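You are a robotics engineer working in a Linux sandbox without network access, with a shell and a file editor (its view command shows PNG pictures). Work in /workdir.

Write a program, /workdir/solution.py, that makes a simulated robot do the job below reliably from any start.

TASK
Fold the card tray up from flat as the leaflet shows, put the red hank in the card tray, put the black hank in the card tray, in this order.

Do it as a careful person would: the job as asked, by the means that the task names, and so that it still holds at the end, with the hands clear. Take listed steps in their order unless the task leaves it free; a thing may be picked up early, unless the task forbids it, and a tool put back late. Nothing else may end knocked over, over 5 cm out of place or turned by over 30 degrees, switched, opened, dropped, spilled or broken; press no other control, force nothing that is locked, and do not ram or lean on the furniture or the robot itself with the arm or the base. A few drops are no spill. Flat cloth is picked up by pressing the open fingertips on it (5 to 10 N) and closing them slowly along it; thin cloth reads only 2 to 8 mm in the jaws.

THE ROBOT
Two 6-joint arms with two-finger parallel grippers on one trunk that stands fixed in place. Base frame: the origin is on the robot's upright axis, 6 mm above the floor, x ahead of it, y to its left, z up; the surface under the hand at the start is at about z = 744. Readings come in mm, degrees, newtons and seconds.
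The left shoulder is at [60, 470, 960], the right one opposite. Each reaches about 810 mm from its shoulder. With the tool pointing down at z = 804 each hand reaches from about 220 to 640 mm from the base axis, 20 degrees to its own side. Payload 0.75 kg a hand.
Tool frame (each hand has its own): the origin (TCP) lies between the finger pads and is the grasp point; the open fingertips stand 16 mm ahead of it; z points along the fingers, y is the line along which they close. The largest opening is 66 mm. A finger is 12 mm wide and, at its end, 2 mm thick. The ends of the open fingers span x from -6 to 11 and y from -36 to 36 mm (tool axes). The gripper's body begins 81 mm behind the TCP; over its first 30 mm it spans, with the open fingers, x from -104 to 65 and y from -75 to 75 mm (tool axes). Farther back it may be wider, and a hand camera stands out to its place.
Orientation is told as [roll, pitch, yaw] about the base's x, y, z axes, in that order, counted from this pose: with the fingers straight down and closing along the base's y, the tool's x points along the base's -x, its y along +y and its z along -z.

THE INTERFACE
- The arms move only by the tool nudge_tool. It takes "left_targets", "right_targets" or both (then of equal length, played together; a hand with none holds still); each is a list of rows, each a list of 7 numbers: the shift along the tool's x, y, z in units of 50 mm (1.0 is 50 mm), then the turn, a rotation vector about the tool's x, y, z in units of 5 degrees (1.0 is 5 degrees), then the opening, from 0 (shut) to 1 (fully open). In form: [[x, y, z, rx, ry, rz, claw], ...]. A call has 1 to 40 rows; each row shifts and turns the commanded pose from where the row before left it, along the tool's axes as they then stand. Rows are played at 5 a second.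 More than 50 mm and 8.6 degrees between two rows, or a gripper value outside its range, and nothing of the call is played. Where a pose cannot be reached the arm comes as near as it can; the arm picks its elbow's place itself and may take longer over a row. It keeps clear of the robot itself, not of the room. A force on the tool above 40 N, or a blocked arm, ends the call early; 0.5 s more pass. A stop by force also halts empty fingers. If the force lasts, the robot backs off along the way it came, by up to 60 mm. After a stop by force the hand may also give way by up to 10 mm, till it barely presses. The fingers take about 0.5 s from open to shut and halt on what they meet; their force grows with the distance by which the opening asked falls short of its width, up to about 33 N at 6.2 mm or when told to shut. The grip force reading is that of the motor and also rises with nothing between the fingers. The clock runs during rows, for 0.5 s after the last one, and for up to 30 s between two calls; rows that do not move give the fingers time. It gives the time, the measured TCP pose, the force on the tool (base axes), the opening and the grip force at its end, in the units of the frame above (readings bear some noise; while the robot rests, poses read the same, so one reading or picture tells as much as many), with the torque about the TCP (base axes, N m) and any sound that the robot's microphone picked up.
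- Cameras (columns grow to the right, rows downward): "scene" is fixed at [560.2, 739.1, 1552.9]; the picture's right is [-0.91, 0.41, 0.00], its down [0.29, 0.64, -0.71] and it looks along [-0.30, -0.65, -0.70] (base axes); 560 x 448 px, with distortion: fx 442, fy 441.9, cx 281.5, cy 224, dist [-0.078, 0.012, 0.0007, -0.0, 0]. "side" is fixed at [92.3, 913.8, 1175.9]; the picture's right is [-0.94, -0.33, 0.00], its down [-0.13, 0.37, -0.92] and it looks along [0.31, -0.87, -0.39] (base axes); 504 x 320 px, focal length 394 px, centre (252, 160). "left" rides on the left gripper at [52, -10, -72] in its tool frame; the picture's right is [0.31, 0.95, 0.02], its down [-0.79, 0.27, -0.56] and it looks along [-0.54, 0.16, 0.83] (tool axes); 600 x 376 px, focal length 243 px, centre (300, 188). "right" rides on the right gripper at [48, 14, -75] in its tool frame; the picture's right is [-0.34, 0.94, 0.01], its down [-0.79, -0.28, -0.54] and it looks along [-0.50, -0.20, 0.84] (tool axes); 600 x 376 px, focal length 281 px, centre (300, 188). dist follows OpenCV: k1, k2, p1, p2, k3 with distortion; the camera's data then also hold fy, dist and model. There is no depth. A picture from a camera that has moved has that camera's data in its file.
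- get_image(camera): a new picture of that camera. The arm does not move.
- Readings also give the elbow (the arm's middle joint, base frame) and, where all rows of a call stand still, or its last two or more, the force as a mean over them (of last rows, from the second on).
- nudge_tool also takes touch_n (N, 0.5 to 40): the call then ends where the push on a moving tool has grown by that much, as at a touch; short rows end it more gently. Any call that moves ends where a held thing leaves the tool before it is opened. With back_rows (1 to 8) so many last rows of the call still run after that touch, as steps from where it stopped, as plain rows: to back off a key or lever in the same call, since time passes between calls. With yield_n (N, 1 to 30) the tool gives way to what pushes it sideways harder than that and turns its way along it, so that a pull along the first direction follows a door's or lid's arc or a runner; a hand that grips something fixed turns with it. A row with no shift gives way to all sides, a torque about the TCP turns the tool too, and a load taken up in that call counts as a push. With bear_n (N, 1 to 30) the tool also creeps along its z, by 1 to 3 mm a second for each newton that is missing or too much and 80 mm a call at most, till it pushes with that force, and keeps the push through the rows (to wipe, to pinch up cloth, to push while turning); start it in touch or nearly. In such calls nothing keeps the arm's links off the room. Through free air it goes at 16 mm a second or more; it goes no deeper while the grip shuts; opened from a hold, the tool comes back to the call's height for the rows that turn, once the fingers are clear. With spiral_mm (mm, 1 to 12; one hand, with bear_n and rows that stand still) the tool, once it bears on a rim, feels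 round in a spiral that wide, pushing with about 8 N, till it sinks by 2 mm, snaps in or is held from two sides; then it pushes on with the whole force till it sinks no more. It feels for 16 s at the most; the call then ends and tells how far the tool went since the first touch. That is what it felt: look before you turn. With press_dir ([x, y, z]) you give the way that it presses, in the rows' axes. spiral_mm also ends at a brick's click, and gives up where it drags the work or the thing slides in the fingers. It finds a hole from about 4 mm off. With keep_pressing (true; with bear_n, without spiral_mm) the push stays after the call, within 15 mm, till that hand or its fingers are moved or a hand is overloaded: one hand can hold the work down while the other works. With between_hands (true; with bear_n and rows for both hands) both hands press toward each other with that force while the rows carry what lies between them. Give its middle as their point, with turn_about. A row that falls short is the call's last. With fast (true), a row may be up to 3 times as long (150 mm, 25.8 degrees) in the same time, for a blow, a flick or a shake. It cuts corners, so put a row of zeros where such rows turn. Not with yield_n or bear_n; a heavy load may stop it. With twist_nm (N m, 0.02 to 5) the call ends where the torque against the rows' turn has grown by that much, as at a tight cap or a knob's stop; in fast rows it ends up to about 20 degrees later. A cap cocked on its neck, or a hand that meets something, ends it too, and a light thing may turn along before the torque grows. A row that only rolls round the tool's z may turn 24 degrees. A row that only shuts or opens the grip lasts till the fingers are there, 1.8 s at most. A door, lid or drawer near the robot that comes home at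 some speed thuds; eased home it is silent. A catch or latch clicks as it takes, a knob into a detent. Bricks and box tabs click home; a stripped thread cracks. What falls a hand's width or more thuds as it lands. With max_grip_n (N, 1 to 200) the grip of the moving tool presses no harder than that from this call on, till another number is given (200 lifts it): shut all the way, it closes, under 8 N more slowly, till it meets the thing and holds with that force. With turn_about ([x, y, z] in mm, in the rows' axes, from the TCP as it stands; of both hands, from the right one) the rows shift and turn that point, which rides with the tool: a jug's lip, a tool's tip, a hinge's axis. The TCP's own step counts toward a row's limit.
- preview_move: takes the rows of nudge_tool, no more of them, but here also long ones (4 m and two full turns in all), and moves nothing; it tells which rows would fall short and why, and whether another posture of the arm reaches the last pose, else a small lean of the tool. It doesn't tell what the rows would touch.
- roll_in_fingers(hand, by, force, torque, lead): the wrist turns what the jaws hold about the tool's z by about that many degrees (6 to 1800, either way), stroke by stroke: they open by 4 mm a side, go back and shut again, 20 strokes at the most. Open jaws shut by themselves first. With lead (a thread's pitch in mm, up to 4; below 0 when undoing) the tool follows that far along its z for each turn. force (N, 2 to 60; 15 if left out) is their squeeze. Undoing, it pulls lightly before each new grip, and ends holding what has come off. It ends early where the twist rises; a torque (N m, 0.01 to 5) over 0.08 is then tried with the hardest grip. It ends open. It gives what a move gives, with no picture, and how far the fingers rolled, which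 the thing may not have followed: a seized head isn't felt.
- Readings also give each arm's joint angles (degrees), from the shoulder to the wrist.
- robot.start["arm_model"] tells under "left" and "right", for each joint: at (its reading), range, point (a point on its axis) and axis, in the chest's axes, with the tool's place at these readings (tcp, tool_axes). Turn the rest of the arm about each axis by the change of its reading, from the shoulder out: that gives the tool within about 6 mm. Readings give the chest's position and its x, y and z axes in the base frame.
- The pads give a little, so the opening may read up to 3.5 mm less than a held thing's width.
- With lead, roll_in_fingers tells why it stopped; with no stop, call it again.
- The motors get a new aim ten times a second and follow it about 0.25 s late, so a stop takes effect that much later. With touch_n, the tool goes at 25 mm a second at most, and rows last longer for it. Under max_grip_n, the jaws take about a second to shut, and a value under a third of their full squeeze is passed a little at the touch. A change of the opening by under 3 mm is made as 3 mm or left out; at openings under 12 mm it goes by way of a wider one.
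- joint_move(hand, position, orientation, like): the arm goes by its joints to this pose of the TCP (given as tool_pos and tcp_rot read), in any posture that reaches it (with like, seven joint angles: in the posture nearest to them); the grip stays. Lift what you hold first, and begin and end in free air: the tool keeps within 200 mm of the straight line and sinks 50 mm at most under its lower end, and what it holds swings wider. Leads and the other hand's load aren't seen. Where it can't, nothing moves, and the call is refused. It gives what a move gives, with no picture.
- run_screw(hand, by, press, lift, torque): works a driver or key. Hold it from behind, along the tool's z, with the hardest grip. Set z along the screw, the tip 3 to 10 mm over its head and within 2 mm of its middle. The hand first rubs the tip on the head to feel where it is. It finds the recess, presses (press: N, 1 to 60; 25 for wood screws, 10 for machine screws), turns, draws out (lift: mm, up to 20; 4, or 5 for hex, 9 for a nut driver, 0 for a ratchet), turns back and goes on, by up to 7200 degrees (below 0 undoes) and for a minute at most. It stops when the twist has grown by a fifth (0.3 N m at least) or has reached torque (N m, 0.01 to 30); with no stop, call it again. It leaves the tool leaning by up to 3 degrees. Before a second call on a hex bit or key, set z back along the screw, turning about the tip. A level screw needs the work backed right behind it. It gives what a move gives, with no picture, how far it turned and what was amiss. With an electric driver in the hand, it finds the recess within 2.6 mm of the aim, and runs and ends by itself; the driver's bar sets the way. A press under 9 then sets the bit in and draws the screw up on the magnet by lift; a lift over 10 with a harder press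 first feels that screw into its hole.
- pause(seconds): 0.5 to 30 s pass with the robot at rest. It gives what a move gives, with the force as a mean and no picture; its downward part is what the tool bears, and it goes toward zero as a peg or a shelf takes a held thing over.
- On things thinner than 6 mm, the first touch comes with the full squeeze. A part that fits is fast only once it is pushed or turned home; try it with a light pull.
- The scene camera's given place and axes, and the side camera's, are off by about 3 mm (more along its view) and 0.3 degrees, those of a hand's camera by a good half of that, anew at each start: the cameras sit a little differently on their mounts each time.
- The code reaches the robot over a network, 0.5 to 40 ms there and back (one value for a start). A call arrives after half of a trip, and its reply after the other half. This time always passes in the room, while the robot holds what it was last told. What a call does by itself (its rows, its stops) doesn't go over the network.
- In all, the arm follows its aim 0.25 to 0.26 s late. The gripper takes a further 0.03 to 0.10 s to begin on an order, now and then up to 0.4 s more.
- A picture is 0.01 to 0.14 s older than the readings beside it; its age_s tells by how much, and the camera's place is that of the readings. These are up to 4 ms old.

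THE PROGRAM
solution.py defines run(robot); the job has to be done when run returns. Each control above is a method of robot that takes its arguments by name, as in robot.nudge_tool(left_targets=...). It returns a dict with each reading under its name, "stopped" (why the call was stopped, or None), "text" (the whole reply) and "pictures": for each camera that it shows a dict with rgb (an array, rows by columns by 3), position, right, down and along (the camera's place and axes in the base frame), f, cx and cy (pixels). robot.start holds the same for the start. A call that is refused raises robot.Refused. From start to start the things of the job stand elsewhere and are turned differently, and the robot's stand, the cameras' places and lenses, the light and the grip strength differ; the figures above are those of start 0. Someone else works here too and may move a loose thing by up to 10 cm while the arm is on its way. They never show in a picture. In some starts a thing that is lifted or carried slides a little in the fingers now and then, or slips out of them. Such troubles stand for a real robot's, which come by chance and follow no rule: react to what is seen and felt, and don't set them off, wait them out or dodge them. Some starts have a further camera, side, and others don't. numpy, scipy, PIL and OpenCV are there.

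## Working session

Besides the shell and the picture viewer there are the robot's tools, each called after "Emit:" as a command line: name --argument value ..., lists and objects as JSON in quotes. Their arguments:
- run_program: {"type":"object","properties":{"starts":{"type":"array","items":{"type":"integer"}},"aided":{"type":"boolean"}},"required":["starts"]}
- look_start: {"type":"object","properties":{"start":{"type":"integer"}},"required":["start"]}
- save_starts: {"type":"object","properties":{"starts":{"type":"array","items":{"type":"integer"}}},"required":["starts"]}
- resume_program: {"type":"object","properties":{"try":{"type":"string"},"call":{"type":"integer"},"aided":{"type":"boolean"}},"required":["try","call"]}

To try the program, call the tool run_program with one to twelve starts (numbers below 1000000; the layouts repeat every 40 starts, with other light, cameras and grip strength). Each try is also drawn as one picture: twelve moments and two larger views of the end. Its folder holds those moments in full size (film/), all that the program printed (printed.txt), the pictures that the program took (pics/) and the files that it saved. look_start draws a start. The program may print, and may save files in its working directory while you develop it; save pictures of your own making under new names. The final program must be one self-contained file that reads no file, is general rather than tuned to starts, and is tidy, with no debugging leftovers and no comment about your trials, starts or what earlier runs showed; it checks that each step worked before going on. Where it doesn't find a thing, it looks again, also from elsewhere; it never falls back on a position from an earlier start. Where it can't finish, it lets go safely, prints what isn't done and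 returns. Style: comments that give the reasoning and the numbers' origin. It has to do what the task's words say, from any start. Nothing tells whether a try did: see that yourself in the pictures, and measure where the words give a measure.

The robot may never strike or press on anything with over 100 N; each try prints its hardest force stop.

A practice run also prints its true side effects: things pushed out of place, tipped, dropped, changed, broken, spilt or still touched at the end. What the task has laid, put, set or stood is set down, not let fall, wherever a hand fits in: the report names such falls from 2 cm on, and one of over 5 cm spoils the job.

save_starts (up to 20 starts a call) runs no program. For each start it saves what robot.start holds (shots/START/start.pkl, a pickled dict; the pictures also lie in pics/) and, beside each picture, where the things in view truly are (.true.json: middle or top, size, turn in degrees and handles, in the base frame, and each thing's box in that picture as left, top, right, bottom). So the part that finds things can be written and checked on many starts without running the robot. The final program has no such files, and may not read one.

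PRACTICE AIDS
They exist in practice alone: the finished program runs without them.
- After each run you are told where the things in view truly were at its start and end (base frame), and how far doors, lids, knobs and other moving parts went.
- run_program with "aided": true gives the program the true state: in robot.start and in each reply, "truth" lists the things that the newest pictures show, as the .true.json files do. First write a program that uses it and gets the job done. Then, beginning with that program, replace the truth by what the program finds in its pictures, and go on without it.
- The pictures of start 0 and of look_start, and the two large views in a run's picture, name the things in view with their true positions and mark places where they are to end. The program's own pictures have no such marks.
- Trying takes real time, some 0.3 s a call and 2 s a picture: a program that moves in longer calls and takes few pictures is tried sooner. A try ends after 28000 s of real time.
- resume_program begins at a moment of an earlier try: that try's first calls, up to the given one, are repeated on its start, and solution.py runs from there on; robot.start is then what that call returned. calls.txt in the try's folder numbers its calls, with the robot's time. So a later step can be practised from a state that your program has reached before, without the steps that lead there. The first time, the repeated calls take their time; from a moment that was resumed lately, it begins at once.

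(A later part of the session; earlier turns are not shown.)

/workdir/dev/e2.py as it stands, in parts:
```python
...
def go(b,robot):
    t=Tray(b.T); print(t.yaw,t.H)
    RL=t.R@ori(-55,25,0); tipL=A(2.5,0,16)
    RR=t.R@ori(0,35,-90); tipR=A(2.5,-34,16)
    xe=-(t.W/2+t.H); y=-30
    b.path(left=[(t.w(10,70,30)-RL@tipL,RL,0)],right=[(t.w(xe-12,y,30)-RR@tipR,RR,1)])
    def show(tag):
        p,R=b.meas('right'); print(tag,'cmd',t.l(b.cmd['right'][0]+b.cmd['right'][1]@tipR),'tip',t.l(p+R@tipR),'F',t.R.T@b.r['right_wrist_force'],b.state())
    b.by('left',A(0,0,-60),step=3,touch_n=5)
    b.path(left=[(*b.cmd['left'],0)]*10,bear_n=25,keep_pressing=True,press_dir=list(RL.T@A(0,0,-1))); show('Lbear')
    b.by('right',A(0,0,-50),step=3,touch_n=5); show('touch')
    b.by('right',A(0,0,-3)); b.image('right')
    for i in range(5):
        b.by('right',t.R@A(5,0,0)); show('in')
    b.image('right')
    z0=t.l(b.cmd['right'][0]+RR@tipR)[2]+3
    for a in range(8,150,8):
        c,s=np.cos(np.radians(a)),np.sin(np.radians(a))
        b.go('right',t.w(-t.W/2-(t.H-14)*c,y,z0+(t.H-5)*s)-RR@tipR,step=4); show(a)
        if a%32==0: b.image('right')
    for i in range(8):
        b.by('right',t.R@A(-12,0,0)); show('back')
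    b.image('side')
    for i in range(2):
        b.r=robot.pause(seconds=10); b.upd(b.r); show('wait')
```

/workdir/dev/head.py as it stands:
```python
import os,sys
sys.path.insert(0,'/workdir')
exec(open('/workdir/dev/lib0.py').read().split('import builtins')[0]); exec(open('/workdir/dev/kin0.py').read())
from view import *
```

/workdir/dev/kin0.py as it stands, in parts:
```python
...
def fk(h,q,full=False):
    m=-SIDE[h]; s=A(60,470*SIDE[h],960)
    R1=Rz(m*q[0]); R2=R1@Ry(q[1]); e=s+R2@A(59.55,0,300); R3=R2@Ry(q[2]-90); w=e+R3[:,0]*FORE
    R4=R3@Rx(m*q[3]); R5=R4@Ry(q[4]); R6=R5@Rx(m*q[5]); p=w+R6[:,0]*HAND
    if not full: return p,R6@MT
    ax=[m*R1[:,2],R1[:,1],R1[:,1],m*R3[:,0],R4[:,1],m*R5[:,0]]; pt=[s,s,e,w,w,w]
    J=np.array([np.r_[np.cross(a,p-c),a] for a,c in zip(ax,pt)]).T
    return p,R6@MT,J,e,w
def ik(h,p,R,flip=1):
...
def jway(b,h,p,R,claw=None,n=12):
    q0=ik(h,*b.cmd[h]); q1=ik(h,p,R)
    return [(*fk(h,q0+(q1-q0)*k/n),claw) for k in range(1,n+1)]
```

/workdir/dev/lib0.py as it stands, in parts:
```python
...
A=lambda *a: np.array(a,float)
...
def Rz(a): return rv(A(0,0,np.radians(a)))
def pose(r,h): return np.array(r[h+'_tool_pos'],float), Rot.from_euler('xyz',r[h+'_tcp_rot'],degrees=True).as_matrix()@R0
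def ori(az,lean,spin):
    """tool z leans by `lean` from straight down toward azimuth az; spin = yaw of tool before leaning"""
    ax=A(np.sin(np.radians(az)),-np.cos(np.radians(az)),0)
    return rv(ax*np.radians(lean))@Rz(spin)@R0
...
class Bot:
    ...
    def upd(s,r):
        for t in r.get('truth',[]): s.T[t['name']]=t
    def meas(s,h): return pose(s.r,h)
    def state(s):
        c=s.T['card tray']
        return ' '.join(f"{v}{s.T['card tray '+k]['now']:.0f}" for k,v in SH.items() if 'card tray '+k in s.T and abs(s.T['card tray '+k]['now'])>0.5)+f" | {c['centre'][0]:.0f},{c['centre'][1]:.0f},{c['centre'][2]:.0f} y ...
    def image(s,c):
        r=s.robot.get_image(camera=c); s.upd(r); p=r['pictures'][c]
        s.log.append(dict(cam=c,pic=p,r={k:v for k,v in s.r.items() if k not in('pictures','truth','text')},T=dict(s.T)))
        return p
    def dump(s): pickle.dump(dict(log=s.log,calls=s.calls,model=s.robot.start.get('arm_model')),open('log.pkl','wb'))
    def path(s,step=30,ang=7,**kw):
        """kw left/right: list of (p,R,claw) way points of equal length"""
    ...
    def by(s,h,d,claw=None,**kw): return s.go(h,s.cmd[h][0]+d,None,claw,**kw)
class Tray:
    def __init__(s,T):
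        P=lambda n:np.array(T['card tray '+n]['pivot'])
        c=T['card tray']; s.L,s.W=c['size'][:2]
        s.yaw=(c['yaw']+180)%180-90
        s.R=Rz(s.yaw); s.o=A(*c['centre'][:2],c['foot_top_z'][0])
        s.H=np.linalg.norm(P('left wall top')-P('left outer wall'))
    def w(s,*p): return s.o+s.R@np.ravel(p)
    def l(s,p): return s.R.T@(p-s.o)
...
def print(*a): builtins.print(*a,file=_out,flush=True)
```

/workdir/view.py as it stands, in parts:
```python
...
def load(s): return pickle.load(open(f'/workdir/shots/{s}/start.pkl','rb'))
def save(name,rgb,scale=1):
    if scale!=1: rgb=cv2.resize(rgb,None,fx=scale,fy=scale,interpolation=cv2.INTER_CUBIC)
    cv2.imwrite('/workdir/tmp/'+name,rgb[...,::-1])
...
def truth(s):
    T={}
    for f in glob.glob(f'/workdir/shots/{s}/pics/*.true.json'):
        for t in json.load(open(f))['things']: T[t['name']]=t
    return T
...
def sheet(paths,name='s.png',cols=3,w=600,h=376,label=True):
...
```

View /workdir/tmp/s.png

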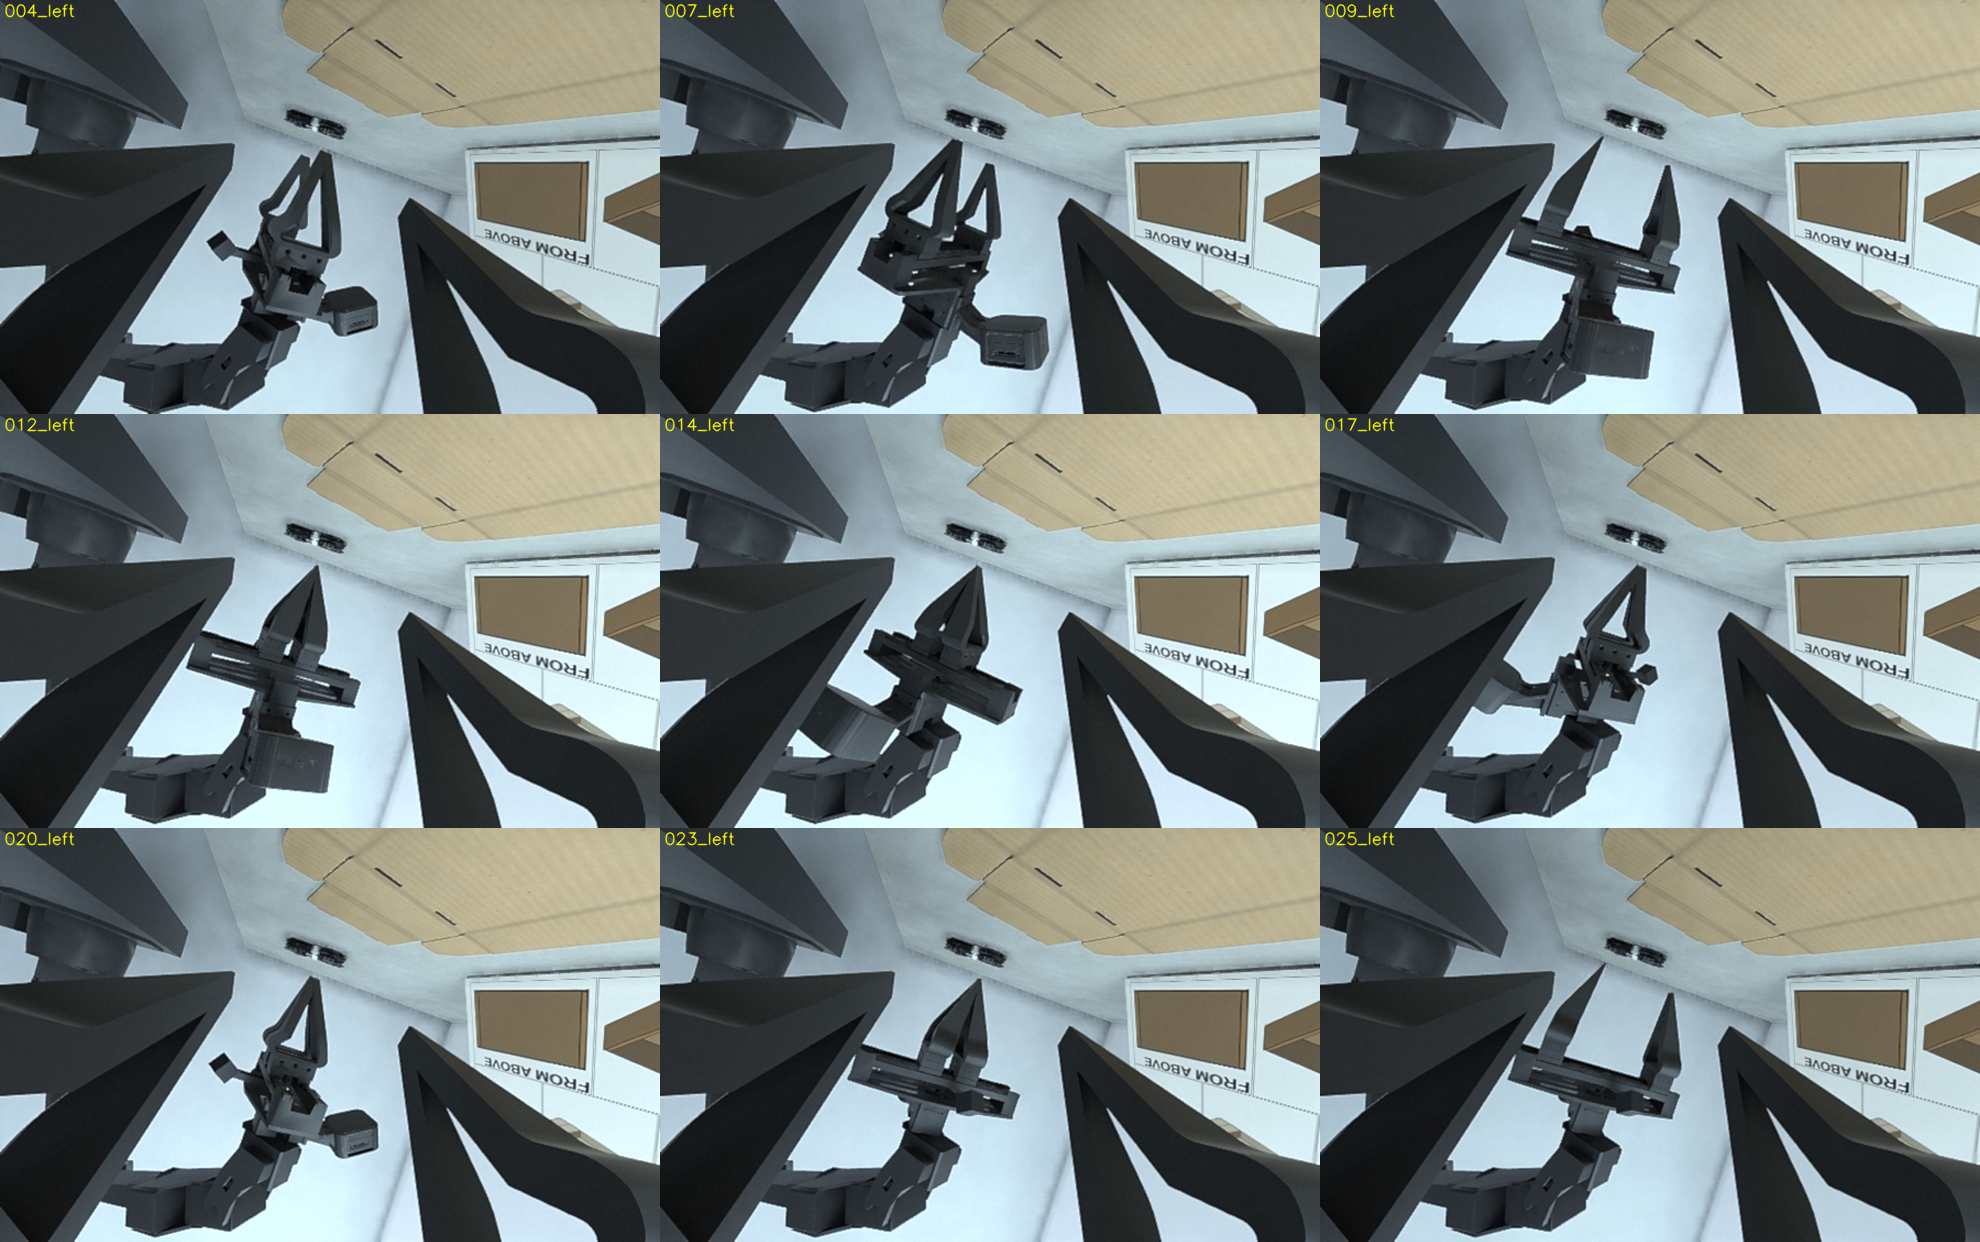

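```bash
cd /workdir && cat >> view.py <<'E'
def proj(c,P):
    d=np.asarray(P,float)-c['position']; z=d@c['along']; x=d@c['right']/z; y=d@c['down']/z
    if 'dist' in c:
        k1,k2,p1,p2,k3=c['dist']; r=x*x+y*y; k=1+r*(k1+r*(k2+r*k3)); x,y=x*k+2*p1*x*y+p2*(r+2*x*x),y*k+p1*(r+2*y*y)+2*p2*x*y
    return np.stack([c['cx']+c['f']*x,c['cy']+c.get('fy',c['f'])*y],-1)
E
cat > tmp/a.py <<'E'
exec(open('/workdir/dev/head.py').read())
L=pickle.load(open('runs/008_start0/log.pkl','rb'))['log']
out=[]
for i,ax,off in[(6,0,0),(5,0,0),(3,1,0),(8,1,0)]:
    e=L[i]; p,R=pose(e['r'],'right')
    k=2.5; u=np.arange(-110,90,1/k); v=np.arange(-160,40,1/k); U,V=np.meshgrid(u,v)
    P=p+U[...,None]*R[:,ax]+V[...,None]*R[:,2]
    m=proj(e['pic'],P).astype(np.float32)
    im=cv2.remap((255*(e['pic']['rgb']/255)**0.6).astype(np.uint8),m[...,0],m[...,1],cv2.INTER_CUBIC)
    g=im.copy()
    for a in range(-100,90,20): cv2.line(g,(int((a+110)*k),0),(int((a+110)*k),500),(255,0,0),1); cv2.putText(g,str(a),(int((a+110)*k),495),0,0.4,(255,0,0))
    for a in range(-160,40,20): cv2.line(g,(0,int((a+160)*k)),(500,int((a+160)*k)),(255,0,0),1); cv2.putText(g,str(a),(0,int((a+160)*k)),0,0.4,(255,0,0))
    out.append(cv2.addWeighted(im,0.5,g,0.5,0))
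save('s.png',np.hstack(out))
E
python3 tmp/a.py
sed -i 's/ori(0,35,-90); tipR=A(2.5,-34,16)/ori(0,35,90); tipR=A(2.5,34,16)/; s/b.path(left=\[(t.w(10,70,30)-RL@tipL,RL,0)\],right=\[(t.w(xe-12,y,30)-RR@tipR,RR,1)\])/b.path(left=jway(b,"left",t.w(20,80,30)-RL@tipL,RL,0),right=jway(b,"right",t.w(xe-12,y,40)-RR@tipR,RR,1))/' dev/e2.py; sed -i 's/y=-30/y=-50/; s/t.w(20,80,30)/t.w(45,20,30)/' dev/e2.py;  cat dev/lib0.py dev/kin0.py dev/e2.py > solution.py
```

```text
(no output)
```

View /workdir/tmp/s.png

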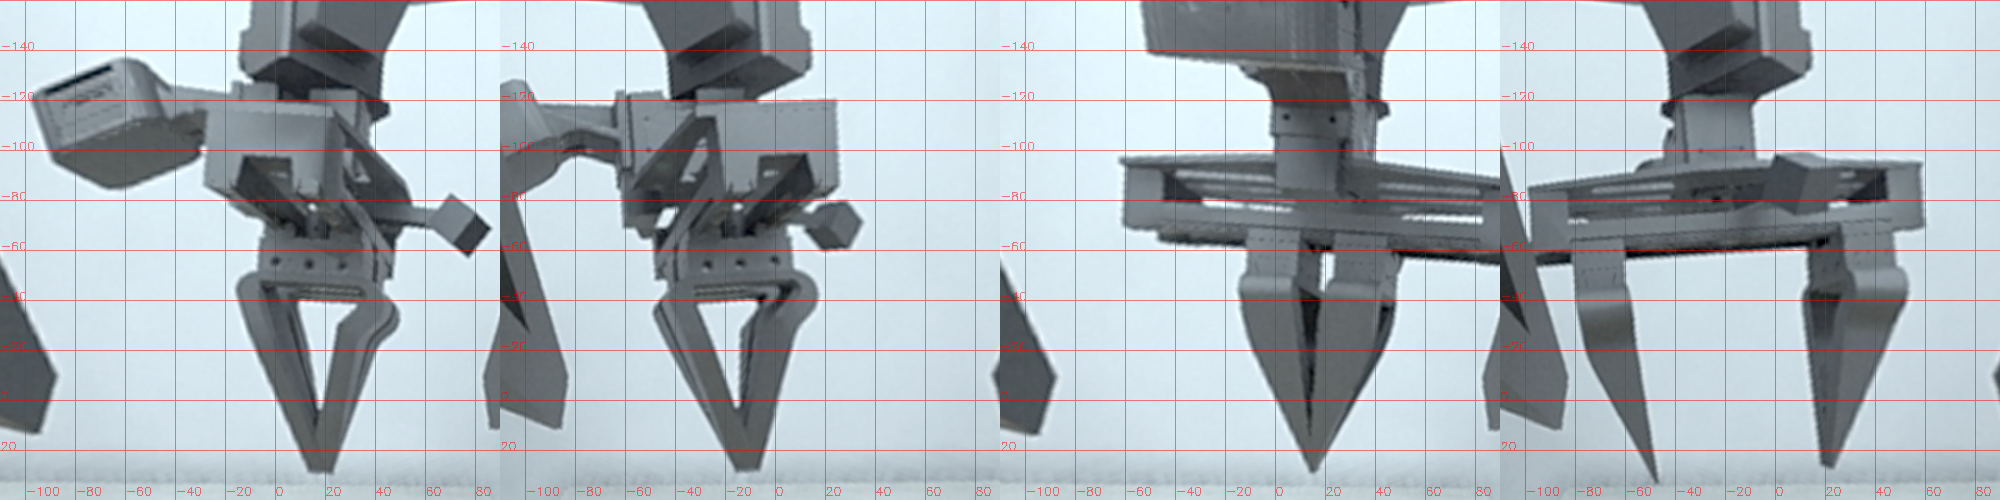

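Emit:
run_program --starts '[0]' --aided true

```text
start 0: the program ran to its end; ended at 62 s after 45 calls; force stops 0; side effects: lead tray is still touched; picture: runs/009_start0/film.png
truly, at the start (base frame, mm): card tray middle [456.0, -8.0, 746.0], turned -98.0 degrees; red hank middle [319.0, 414.0, 756.0], turned -129.0 degrees; card tray inside top [460.0, -9.0, 747.0], turned -98.0 degrees; black hank middle [429.0, -391.0, 756.0], turned -161.0 degrees; card tray left front ear middle [376.0, 134.0, 746.0], turned to 0.0 degrees (shut 90.0, open 0.0); card tray left inner wall middle [482.0, 181.0, 746.0], turned to 0.0 degrees (shut 90.0, open 0.0); card tray left wall top middle [478.0, 151.0, 746.0], turned to 0.0 degrees (shut 90.0, open 0.0); card tray left outer wall middle [473.0, 120.0, 746.0], turned to 0.0 degrees (shut 90.0, open 0.0); card tray front wall middle [357.0, 5.0, 746.0], turned to 0.0 degrees (shut 90.0, open 0.0); card tray right front ear middle [340.0, -124.0, 746.0], turned to 0.0 degrees (shut 90.0, open 0.0); card tray left back ear middle [571.0, 108.0, 746.0], turned to 0.0 degrees (shut 90.0, open 0.0); card tray right outer wall middle [438.0, -137.0, 746.0], turned to 0.0 degrees (shut 90.0, open 0.0); card tray right wall top middle [434.0, -168.0, 746.0], turned to 0.0 degrees (shut 90.0, open 0.0); card tray right inner wall middle [430.0, -198.0, 746.0], turned to 0.0 degrees (shut 90.0, open 0.0); card tray back wall middle [555.0, -22.0, 746.0], turned to 0.0 degrees (shut 90.0, open 0.0); card tray right back ear middle [536.0, -151.0, 746.0], turned to 0.0 degrees (shut 90.0, open 0.0)
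truly, at the end (base frame, mm): card tray middle [459.0, -11.0, 746.0], turned -98.0 degrees; red hank middle [319.0, 414.0, 756.0], turned -129.0 degrees; card tray inside top [463.0, -12.0, 747.0], turned -98.0 degrees; black hank middle [429.0, -391.0, 756.0], turned -161.0 degrees; card tray back wall middle [558.0, -24.0, 746.0], turned to 0.0 degrees (shut 90.0, open 0.0); card tray front wall middle [360.0, 2.0, 746.0], turned to -0.0 degrees (shut 90.0, open 0.0); card tray left back ear middle [574.0, 105.0, 746.0], turned to 0.0 degrees (shut 90.0, open 0.0); card tray right front ear middle [344.0, -128.0, 746.0], turned to 0.0 degrees (shut 90.0, open 0.0); card tray left outer wall middle [476.0, 117.0, 746.0], turned to 0.0 degrees (shut 90.0, open 0.0); card tray left wall top middle [480.0, 148.0, 746.0], turned to -0.0 degrees (shut 90.0, open 0.0); card tray right back ear middle [540.0, -153.0, 746.0], turned to 0.0 degrees (shut 90.0, open 0.0); card tray right outer wall middle [442.0, -140.0, 746.0], turned to 0.0 degrees (shut 90.0, open 0.0); card tray left front ear middle [378.0, 131.0, 746.0], turned to 0.0 degrees (shut 90.0, open 0.0); card tray left inner wall middle [484.0, 179.0, 746.0], turned to -0.0 degrees (shut 90.0, open 0.0); card tray right wall top middle [438.0, -171.0, 746.0], turned to -0.0 degrees (shut 90.0, open 0.0); card tray right inner wall middle [434.0, -201.0, 746.0], turned to -0.0 degrees (shut 90.0, open 0.0)
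truly, parts that move: card tray left front ear turns from 90 (shut) to 0 (open) degrees: 0 at the start, 0 to 0 on the way, 0 at the end; card tray left inner wall turns from 90 (shut) to 0 (open) degrees: 0 at the start, 0 to 0 on the way, -0 at the end; card tray left wall top turns from 90 (shut) to 0 (open) degrees: 0 at the start, 0 to 0 on the way, -0 at the end; card tray left outer wall turns from 90 (shut) to 0 (open) degrees: 0 at the start, 0 to 0 on the way, 0 at the end; card tray front wall turns from 90 (shut) to 0 (open) degrees: 0 at the start, 0 to 0 on the way, -0 at the end; card tray right front ear turns from 90 (shut) to 0 (open) degrees: 0 at the start, 0 to 0 on the way, 0 at the end; card tray left back ear turns from 90 (shut) to 0 (open) degrees: 0 at the start, 0 to 0 on the way, 0 at the end; card tray right outer wall turns from 90 (shut) to 0 (open) degrees: 0 at the start, 0 to 0 on the way, 0 at the end
```

```bash
cd /workdir
cat $(ls -d runs/* | tail -1)/out.txt | cut -c1-250
```

```text
-8.0 56.43580423808985
Lbear cmd [-140.4  -50.    40. ] tip [-137.5  -47.4   45.8] F [-0.5  1.  -0.6]  | 456,-9,746 y-98 t0
touch cmd [-140.4  -50.   -10. ] tip [-137.2  -45.8    1.2] F [ 0.  -0.3  1.3]  | 456,-9,746 y-98 t0
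in cmd [-135.4  -50.   -13. ] tip [-137.   -45.7   -0.1] F [-2.8 -4.5  7.3]  | 456,-9,746 y-98 t0
in cmd [-130.4  -50.   -13. ] tip [-137.   -45.4   -0.2] F [-5.  -8.1 10.3]  | 456,-9,746 y-98 t0
in cmd [-125.4  -50.   -13. ] tip [-136.6  -44.8   -0.1] F [ -7.1 -10.4  11.5]  | 456,-9,746 y-98 t0
in cmd [-120.4  -50.   -13. ] tip [-134.8  -42.3   -0.3] F [-7.9 -9.8 10.8]  | 456,-9,746 y-98 t0
in cmd [-115.4  -50.   -13. ] tip [-131.3  -40.    -0.3] F [-7.2 -8.4 10. ]  | 456,-9,746 y-98 t0
8 cmd [-114.   -50.    -2.8] tip [-117.7  -45.7   -0.3] F [-1.8 -1.3  0.1]  | 457,-10,746 y-97 t0
16 cmd [-112.8  -50.     4.2] tip [-117.8  -48.1   -0.2] F [-0.7  2.1 -3. ]  | 458,-10,746 y-97 t0
24 cmd [-110.8  -50.    10.9] tip [-109.6  -51.3    6.3] F [ 0.9  0.7 -2.6]  | 458,-10,746 y-97 t0
32 cmd [-108.   -50.    17.3] tip [-109.   -52.2   11. ] F [ 0.4  0.2 -2.9]  | 458,-10,746 y-97 t0
40 cmd [-104.5  -50.    23.1] tip [-104.7  -52.8   16.2] F [ 0.3 -1.4 -1.8]  | 458,-10,746 y-97 t0
48 cmd [-100.4  -50.    28.2] tip [-101.   -52.8   21.3] F [ 1.2 -0.5 -2.6]  | 458,-10,746 y-97 t0
56 cmd [-95.7 -50.   32.6] tip [-96.1 -53.   24.9] F [ 0.4  0.1 -3.2]  | 458,-10,746 y-97 t0
64 cmd [-90.6 -50.   36.2] tip [-90.8 -52.5  29.2] F [-0.2 -0.8 -2.9]  | 458,-10,746 y-97 t0
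72 cmd [-85.1 -50.   38.9] tip [-86.1 -53.   31.4] F [ 0.8  0.2 -3.6]  | 458,-10,746 y-97 t0
80 cmd [-79.4 -50.   40.7] tip [-80.6 -54.4  33.2] F [-0.5  0.4 -1.7]  | 458,-10,746 y-97 t0
88 cmd [-73.5 -50.   41.4] tip [-74.5 -53.3  36.1] F [-0.  -0.6 -1.6]  | 458,-10,746 y-97 t0
96 cmd [-67.6 -50.   41.2] tip [-68.5 -53.4  38.5] F [-0.7 -1.8 -1.1]  | 458,-10,746 y-97 t0
104 cmd [-61.7 -50.   39.9] tip [-62.1 -52.9  40.9] F [-0.7 -2.8 -0.5]  | 458,-10,746 y-97 t0
112 cmd [-56.1 -50.   37.7] tip [-55.1 -50.   45. ] F [-1.6 -3.4  0.7]  | 458,-10,746 y-97 t0
120 cmd [-50.8 -50.   34.5] tip [-50.1 -49.2  42.7] F [-1.5 -3.5  0.4]  | 458,-10,746 y-97 t0
128 cmd [-45.9 -50.   30.5] tip [-45.6 -48.8  38.8] F [-2.2 -3.8  2.1]  | 458,-10,746 y-97 t0
136 cmd [-41.5 -50.   25.7] tip [-41.6 -48.5  34.2] F [-1.3 -2.2  1.2]  | 458,-10,746 y-97 t0
144 cmd [-37.7 -50.   20.2] tip [-37.3 -48.6  28.9] F [-2.5 -3.9  1.4]  | 458,-10,746 y-97 t0
back cmd [-49.7 -50.   20.2] tip [-46.3 -44.3  27.4] F [ 1.   3.1 -0.6]  | 458,-10,746 y-97 t0
back cmd [-61.7 -50.   20.2] tip [-60.7 -48.1  19.4] F [ 1.6  3.2 -2.1]  | 458,-10,746 y-97 t0
back cmd [-73.7 -50.   20.2] tip [-71.8 -48.8  17.9] F [ 2.3  4.8 -2.8]  | 458,-10,746 y-97 t0
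back cmd [-85.7 -50.   20.2] tip [-83.5 -47.8  17.8] F [ 1.7  4.5 -3.2]  | 458,-10,746 y-97 t0
back cmd [-97.7 -50.   20.2] tip [-95.2 -47.8  18. ] F [ 2.   4.8 -2.6]  | 458,-10,746 y-97 t0
back cmd [-109.7  -50.    20.2] tip [-107.2  -47.3   17.8] F [ 1.4  4.2 -2.3]  | 458,-10,746 y-97 t0
back cmd [-121.7  -50.    20.2] tip [-117.8  -47.5   17.9] F [ 1.8  4.6 -3. ]  | 458,-10,746 y-97 t0
back cmd [-133.7  -50.    20.2] tip [-130.9  -46.8   18.3] F [ 0.9  4.4 -3. ]  | 458,-10,746 y-97 t0
wait cmd [-133.7  -50.    20.2] tip [-130.9  -46.9   18.3] F [ 0.3  3.8 -2.5]  | 459,-11,746 y-97 t0
wait cmd [-133.7  -50.    20.2] tip [-130.9  -46.9   18.3] F [ 1.2  4.1 -1.9]  | 459,-11,746 y-98 t0
```

```bash
cd /workdir && cat > tmp/a.py <<'E'
exec(open('/workdir/dev/head.py').read())
np.set_printoptions(precision=2)
D=[];T=[];Q=[]
for run in ['009','008']:
  for c in pickle.load(open(f'runs/{run}_start0/log.pkl','rb'))['calls']:
    h='right'
    pm,Rm=pose(c['r'],h); q=ik(h,pm,Rm); qc=ik(h,*c['cmd'][h]); J=fk(h,q,True)[2].copy(); J[:3]/=1000
    tau=J.T@np.r_[c['r'][h+'_wrist_force'],c['r'][h+'_wrist_torque']]
    D.append(qc-q);T.append(tau);Q.append(q)
D=np.array(D);T=np.array(T);Q=np.array(Q)
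for i in list(range(0,14))+list(range(14,len(D),4)): print(Q[i].round(),D[i],T[i])
for j in range(6):
    k=np.polyfit(D[:,j],-T[:,j],1); print(j,k,'Nm/rad',k[0]*57.3,'res',np.std(np.polyval(k,D[:,j])+T[:,j]))
E
python3 tmp/a.py
```

```text
[ 71.  38.  88. -43.  55.  15.] [ 0.28  0.44  0.51 -0.19 -0.28  0.06] [ 0.41 -0.6  -0.45 -0.06 -0.05  0.03]
[ 71.  38.  88. -43.  55.  15.] [ 0.3   0.48  0.4  -0.12 -0.09  0.02] [ 0.4   0.24 -0.08  0.14 -0.16  0.03]
[ 71.  43.  88. -46.  51.  20.] [ 0.28  1.18  0.27 -0.23 -0.27  0.09] [-0.16 -0.51 -0.13 -0.03  0.2   0.02]
[ 71.  43.  88. -47.  51.  21.] [ 0.26  1.43  0.16 -0.17 -0.35  0.2 ] [ 0.18 -1.91  0.19  0.04  0.89 -0.1 ]
[ 71.  43.  88. -47.  51.  20.] [-0.32  1.56 -0.15 -0.18 -0.42  0.15] [ 0.3  -2.46  0.24  0.06  1.14 -0.1 ]
[ 71.  43.  88. -47.  50.  19.] [-0.92  1.68 -0.43 -0.17 -0.48  0.31] [ 0.6  -3.18  0.97  0.35  1.78 -0.11]
[ 71.  43.  88. -47.  50.  19.] [-1.47  1.78 -0.62 -0.2  -0.56  0.57] [ 1.23 -3.24  1.68  0.6   2.05 -0.24]
[ 70.  44.  87. -47.  50.  18.] [-1.83  1.69 -0.44 -0.33 -0.47  0.54] [ 1.75 -3.02  1.65  0.71  1.82 -0.23]
[ 70.  44.  86. -47.  50.  17.] [-1.99  1.56 -0.13 -0.52 -0.44  0.6 ] [ 1.63 -2.99  1.22  0.62  1.59 -0.15]
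[ 68.  44.  86. -46.  50.  17.] [-0.42  0.29  0.08 -0.14  0.28 -0.35] [0.61 0.2  0.52 0.28 0.07 0.  ]
[ 68.  44.  86. -46.  50.  16.] [-0.49 -0.52  0.11 -0.16  0.29 -0.42] [ 0.87  1.15  0.06  0.27 -0.63 -0.02]
[ 67.  43.  86. -45.  51.  15.] [ 0.23 -0.54  0.05 -0.01  0.28 -0.27] [-0.18  1.11  0.3   0.03 -0.25 -0.03]
[ 67.  43.  86. -45.  51.  14.] [ 0.03 -0.57 -0.24 -0.02  0.31 -0.41] [-0.06  1.37  0.61  0.16 -0.19 -0.03]
[ 67.  42.  86. -45.  52.  13.] [ 0.13 -0.63 -0.26  0.02  0.34 -0.33] [-0.43  1.06  0.84  0.14  0.16  0.  ]
[ 66.  42.  86. -44.  52.  12.] [ 0.09 -0.61 -0.31  0.02  0.34 -0.38] [-0.62  1.25  0.66  0.08 -0.04  0.01]
[ 64.  41.  84. -43.  52.   8.] [ 0.13 -0.48 -0.59 -0.17  0.27 -0.28] [ 0.37  0.84  0.37  0.16 -0.15 -0.03]
[ 61.  41.  81. -43.  52.   5.] [ 0.18  1.03 -0.38 -0.29 -0.01 -0.19] [-0.25  0.26  1.13  0.15  0.79 -0.05]
[ 59.  44.  79. -43.  50.   4.] [ 0.17  1.13 -0.2  -0.72 -0.03  0.11] [-0.13  0.    1.14  0.26  0.86  0.03]
[ 64.  43.  83. -44.  51.  10.] [ 0.32 -0.7   1.01 -0.64  0.    0.61] [ 0.44  0.82 -0.82 -0.03 -1.    0.01]
[ 70.  42.  87. -44.  53.  16.] [ 0.33 -0.78  1.18 -0.4  -0.08  0.51] [ 0.55  0.71 -0.85 -0.01 -0.98  0.02]
[ 47.  29.  87.   0.  64. -43.] [-0.14  0.14  0.15 -0.16 -0.29 -0.47] [ 0.28  0.09  0.32  0.15  0.11 -0.  ]
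[47. 29. 87.  0. 64. 47.] [-0.1   0.12  0.07 -0.15 -0.04 -0.23] [ 0.12 -0.5  -0.47  0.1  -0.1   0.  ]
0 [ 0.68 -0.12] Nm/rad 39.083366575035434 res 0.342838098353303
1 [ 1.31 -0.25] Nm/rad 75.05319978513347 res 0.7048294780584488
2 [ 1.3  -0.37] Nm/rad 74.21920209037756 res 0.3641535807199572
3 [-0.21 -0.17] Nm/rad -12.052435804920608 res 0.18526322950934315
4 [ 1.22 -0.05] Nm/rad 69.97037278284864 res 0.6834674720862379
5 [0.06 0.02] Nm/rad 3.561737316901392 res 0.057204029780521255
```

```bash
cd /workdir && cat >> dev/kin0.py <<'E'
KJ=A(45,110,90,50,70,10); FR=A(.2,.8,.7,.2,.25,.3); BI=A(.1,.25,.3,-.1,0,0)
def ff(h,p,R,F=None,v=None):
    """command that puts the tool at p,R pushing with F while moving along v"""
    q=ik(h,p,R); J=fk(h,q,True)[2]; d=BI.copy()
    if F is not None: d+=np.degrees(J[:3].T@F/1000/KJ)
    if v is not None:
        dq=np.degrees(np.linalg.solve(J,np.r_[v/np.linalg.norm(v)*10,0,0,0])); d+=FR*np.clip(dq/0.3,-1,1)
    return fk(h,q+d)
E
cat > dev/e2.py <<'E'
def run(robot):
    b=Bot(robot)
    try: go(b,robot)
    finally: b.dump()
def go(b,robot):
    t=Tray(b.T); print(t.yaw,t.H)
    RL=t.R@ori(-55,25,0); tipL=A(2.5,0,16)
    RR=t.R@ori(0,35,90); tipR=A(2.5,34,16)
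    xe=-(t.W/2+t.H); y=-50
    b.path(left=jway(b,"left",t.w(45,20,30)-RL@tipL,RL,0),right=jway(b,"right",t.w(xe-5,y,30)-RR@tipR,RR,1))
    def tip(): p,R=b.meas('right'); return t.l(p+R@tipR)
    def show(tag): print(tag,'tip',tip(),'F',(t.R.T@b.r['right_wrist_force']).round(),b.state())
    def to(x,F,v): b.go('right',*ff('right',t.w(x)-RR@tipR,RR,t.R@F,t.R@v),step=5)
    b.by('left',A(0,0,-60),step=3,touch_n=5)
    b.path(left=[(*b.cmd['left'],0)]*10,bear_n=25,keep_pressing=True,press_dir=list(RL.T@A(0,0,-1)))
    b.by('right',A(0,0,-60),step=3,touch_n=5); show('touch')
    b.image('right'); x=tip()
    for i in range(14):
        to(x+A(4*i,0,0),A(0,0,-2),A(1,0,0)); show('in')
        if x[0]+4*i-tip()[0]>15: break
    b.image('right'); x=tip(); hx=x[0]+t.H
    for a in range(0,150,8):
        c,s=np.cos(np.radians(a)),np.sin(np.radians(a))
        to(A(hx-t.H*c,x[1],x[2]+t.H*s),7*A(c,0,-s),A(s,0,c)); show(a)
        if a%32==0: b.image('right')
    x=tip()
    for i in range(8):
        to(x+A(-12*i,0,0),A(0,0,0),A(-1,0,0)); show('back')
    b.image('side')
    for i in range(2):
        b.r=robot.pause(seconds=10); b.upd(b.r); show('wait')
E
cat dev/lib0.py dev/kin0.py dev/e2.py > solution.py
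```

```text
(no output)
```

Emit:
run_program --starts '[0]' --aided true

```text
start 0: the program ran to its end; ended at 64 s after 46 calls; force stops 0; side effects: lead tray is still touched; picture: runs/010_start0/film.png
truly, at the start (base frame, mm): card tray middle [456.0, -8.0, 746.0], turned -98.0 degrees; red hank middle [319.0, 414.0, 756.0], turned -129.0 degrees; card tray inside top [460.0, -9.0, 747.0], turned -98.0 degrees; black hank middle [429.0, -391.0, 756.0], turned -161.0 degrees; card tray left front ear middle [376.0, 134.0, 746.0], turned to 0.0 degrees (shut 90.0, open 0.0); card tray left inner wall middle [482.0, 181.0, 746.0], turned to 0.0 degrees (shut 90.0, open 0.0); card tray left wall top middle [478.0, 151.0, 746.0], turned to 0.0 degrees (shut 90.0, open 0.0); card tray left outer wall middle [473.0, 120.0, 746.0], turned to 0.0 degrees (shut 90.0, open 0.0); card tray front wall middle [357.0, 5.0, 746.0], turned to 0.0 degrees (shut 90.0, open 0.0); card tray right front ear middle [340.0, -124.0, 746.0], turned to 0.0 degrees (shut 90.0, open 0.0); card tray left back ear middle [571.0, 108.0, 746.0], turned to 0.0 degrees (shut 90.0, open 0.0); card tray right outer wall middle [438.0, -137.0, 746.0], turned to 0.0 degrees (shut 90.0, open 0.0); card tray right wall top middle [434.0, -168.0, 746.0], turned to 0.0 degrees (shut 90.0, open 0.0); card tray right inner wall middle [430.0, -198.0, 746.0], turned to 0.0 degrees (shut 90.0, open 0.0); card tray back wall middle [555.0, -22.0, 746.0], turned to 0.0 degrees (shut 90.0, open 0.0); card tray right back ear middle [536.0, -151.0, 746.0], turned to 0.0 degrees (shut 90.0, open 0.0)
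truly, at the end (base frame, mm): card tray middle [463.0, -14.0, 746.0], turned -95.0 degrees; red hank middle [319.0, 414.0, 756.0], turned -129.0 degrees; card tray inside top [467.0, -14.0, 747.0], turned -95.0 degrees; black hank middle [429.0, -391.0, 756.0], turned -161.0 degrees; card tray back wall middle [562.0, -24.0, 746.0], turned to 0.0 degrees (shut 90.0, open 0.0); card tray front wall middle [364.0, -5.0, 746.0], turned to -0.0 degrees (shut 90.0, open 0.0); card tray left back ear middle [574.0, 106.0, 746.0], turned to 0.0 degrees (shut 90.0, open 0.0); card tray left outer wall middle [475.0, 115.0, 746.0], turned to 0.0 degrees (shut 90.0, open 0.0); card tray right front ear middle [352.0, -135.0, 746.0], turned to 0.0 degrees (shut 90.0, open 0.0); card tray left wall top middle [478.0, 146.0, 746.0], turned to -0.0 degrees (shut 90.0, open 0.0); card tray left front ear middle [377.0, 125.0, 746.0], turned to 0.0 degrees (shut 90.0, open 0.0); card tray right back ear middle [549.0, -153.0, 746.0], turned to 0.0 degrees (shut 90.0, open 0.0); card tray right outer wall middle [451.0, -143.0, 746.0], turned to 0.0 degrees (shut 90.0, open 0.0); card tray left inner wall middle [481.0, 177.0, 746.0], turned to -0.0 degrees (shut 90.0, open 0.0); card tray right wall top middle [448.0, -174.0, 746.0], turned to -0.0 degrees (shut 90.0, open 0.0); leaflet middle [734.0, -10.0, 877.0], turned -93.0 degrees
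truly, parts that move: card tray left front ear turns from 90 (shut) to 0 (open) degrees: 0 at the start, 0 to 0 on the way, 0 at the end; card tray left inner wall turns from 90 (shut) to 0 (open) degrees: 0 at the start, 0 to 0 on the way, -0 at the end; card tray left wall top turns from 90 (shut) to 0 (open) degrees: 0 at the start, 0 to 0 on the way, -0 at the end; card tray left outer wall turns from 90 (shut) to 0 (open) degrees: 0 at the start, 0 to 0 on the way, 0 at the end; card tray front wall turns from 90 (shut) to 0 (open) degrees: 0 at the start, 0 to 0.8 on the way, -0 at the end; card tray right front ear turns from 90 (shut) to 0 (open) degrees: 0 at the start, 0 to 0 on the way, 0 at the end; card tray left back ear turns from 90 (shut) to 0 (open) degrees: 0 at the start, 0 to 0 on the way, 0 at the end; card tray right outer wall turns from 90 (shut) to 0 (open) degrees: 0 at the start, 0 to 0 on the way, 0 at the end
```

```bash
cd /workdir && cat $(ls -d runs/* | tail -1)/out.txt | cut -c1-250
```

```text
-8.0 56.43580423808985
touch tip [-130.5  -46.2   -0.2] F [-0.  0.  2.]  | 456,-9,746 y-98 t0
in tip [-131.1  -45.9   -0.7] F [ -8. -15.  20.]  | 456,-9,746 y-98 t0
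in tip [-131.   -45.9   -0.8] F [ -9. -16.  20.]  | 456,-9,746 y-98 t0
in tip [-130.9  -45.9   -0.7] F [-11. -19.  23.]  | 456,-9,746 y-98 t0
in tip [-130.8  -45.8   -0.7] F [-12. -19.  24.]  | 456,-9,746 y-98 t0
in tip [-130.5  -44.8   -0.9] F [-13. -21.  25.]  | 456,-9,746 y-98 t0
0 tip [-113.5  -48.2   -0.2] F [-4.  5.  1.]  | 461,-12,746 y-96 t0
8 tip [-112.6  -51.     0.4] F [-5.  4. -3.]  | 461,-12,746 y-96 t0
16 tip [-107.1  -53.4    6.4] F [-0.  6. -3.] F1 | 462,-13,746 y-95 t0
24 tip [-88.9 -62.6  12.9] F [ 1.  2. -2.] F1 | 462,-13,746 y-95 t0
32 tip [-89.9 -63.   16.4] F [-0.  1. -3.] F1 | 462,-13,746 y-95 t0
40 tip [-90.6 -64.7  17.8] F [-0. -1. -2.] F1 | 462,-13,746 y-95 t0
48 tip [-89.1 -64.2  21.4] F [ 0. -1. -3.] F1 | 462,-13,746 y-95 t0
56 tip [-87.6 -63.3  22.9] F [-1. -1. -1.] F1 | 462,-13,746 y-95 t0
64 tip [-85.8 -62.3  24.9] F [-0. -2. -0.] F1 | 462,-13,746 y-95 t0
72 tip [-84.5 -59.5  27.7] F [-1. -3.  0.] F1 | 462,-13,746 y-95 t0
80 tip [-82.2 -60.1  27.7] F [-3. -4.  1.] F1 | 462,-13,746 y-95 t0
88 tip [-80.4 -57.7  26.9] F [-1. -4.  1.] F1 | 462,-13,746 y-95 t0
96 tip [-77.2 -56.   25.1] F [-2. -4.  2.] F1 | 462,-13,746 y-95 t0
104 tip [-74.7 -53.2  23. ] F [-1. -3.  2.] F1 | 462,-13,746 y-95 t0
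112 tip [-72.1 -50.7  20.8] F [-2. -5.  1.] F1 | 462,-13,746 y-95 t0
120 tip [-69.1 -48.3  17.8] F [-2. -4.  2.] F1 | 462,-13,746 y-95 t0
128 tip [-66.6 -44.4  14.8] F [-0. -4.  1.] F1 | 462,-13,746 y-95 t0
136 tip [-64.9 -41.5  10.6] F [-2. -3.  1.] F1 | 462,-13,746 y-95 t0
144 tip [-61.7 -39.    7.2] F [-2. -5.  2.] F1 | 462,-13,746 y-95 t0
back tip [-60.7 -40.5   2. ] F [ 3.  7. -1.] F1 | 462,-13,746 y-95 t0
back tip [-68.4 -43.4   2.3] F [ 3.  5. -0.]  | 462,-13,746 y-95 t0
back tip [-78.9 -43.1   2.5] F [ 3.  4. -0.]  | 462,-13,746 y-95 t0
back tip [-93.  -43.5   2.5] F [ 1.  3. -1.]  | 462,-13,746 y-95 t0
back tip [-103.3  -42.6    2.3] F [ 2.  4. -1.]  | 462,-13,746 y-95 t0
back tip [-121.2  -39.6    1. ] F [ 2.  5. -2.]  | 462,-13,746 y-95 t0
back tip [-129.8  -41.7   -0.5] F [ 1.  5. -2.]  | 462,-13,746 y-95 t0
back tip [-141.1  -41.8   -0.2] F [ 3.  4. -2.]  | 462,-13,746 y-95 t0
wait tip [-141.6  -41.7   -0.2] F [ 2.  4. -2.]  | 463,-14,746 y-95 t0
wait tip [-141.8  -41.9   -0.3] F [ 1.  3. -2.]  | 463,-14,746 y-95 t0
```

```bash
cd /workdir && cat > tmp/a.py <<'E'
exec(open('/workdir/dev/head.py').read())
out=[]
for s in [0,3,4,5,7,12,16,17,24,29,33,37]:
    d=load(s); T=truth(s); z=T['card tray']['foot_top_z'][0]
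    k=0.5; X,Y=np.meshgrid(np.arange(860,60,-1/k),np.arange(600,-680,-1/k),indexing='ij')
    m=proj(d['pictures']['scene'],np.stack([X,Y,X*0+z],-1)).astype(np.float32)
    im=cv2.remap(d['pictures']['scene']['rgb'],m[...,0],m[...,1],cv2.INTER_CUBIC)
    for x in range(100,860,100): cv2.line(im,(0,int((860-x)*k)),(640,int((860-x)*k)),(0,0,255),1); cv2.putText(im,str(x),(0,int((860-x)*k)),0,.4,(255,0,0))
    cv2.line(im,(300,0),(300,400),(0,0,255),1); cv2.putText(im,str(s),(600,20),0,.6,(255,0,0),2)
    out.append(im)
sheet(out,cols=3,w=640,h=400)
for s in range(40):
    T=truth(s)
    if 'leaflet' in T: l=T['leaflet']; c=T['card tray']; yw=(l['yaw']+180)%180-90; print(s,l['centre'],l['size'],yw,'tray rel',(Rz(-yw)@(np.array(c['centre'])-l['centre']))[:2],(c['yaw']+180)%180-90-yw,'robot rel',(Rz(-yw)@(-np.array(l['centre'])))[:2])
E
python3 tmp/a.py
```

```text
9 [737.0, -118.0, 890.0] [420.0, 193.0, 265.0] 5.0 tray rel [-317.3   91. ] -2.0 robot rel [-723.9  181.8]
12 [742.0, -146.0, 889.0] [420.0, 193.0, 265.0] -5.0 tray rel [-335.2   56. ] -18.0 robot rel [-751.9   80.8]
18 [638.0, -194.0, 884.0] [420.0, 193.0, 265.0] -2.0 tray rel [-292.9   49.8] 12.0 robot rel [-644.4  171.6]
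24 [658.0, 215.0, 880.0] [420.0, 193.0, 265.0] 51.0 tray rel [-345.9   44.2] -7.0 robot rel [-581.2  376.1]
26 [753.0, -75.0, 885.0] [420.0, 193.0, 265.0] 4.0 tray rel [-330.3   22.1] 23.0 robot rel [-745.9  127.3]
29 [642.0, -117.0, 880.0] [420.0, 193.0, 265.0] 15.0 tray rel [-309.7   30.2] -51.0 robot rel [-589.8  279.2]
34 [685.0, 193.0, 876.0] [420.0, 193.0, 265.0] 2.0 tray rel [-242.6 -157.6] -1.0 robot rel [-691.3 -169. ]
```

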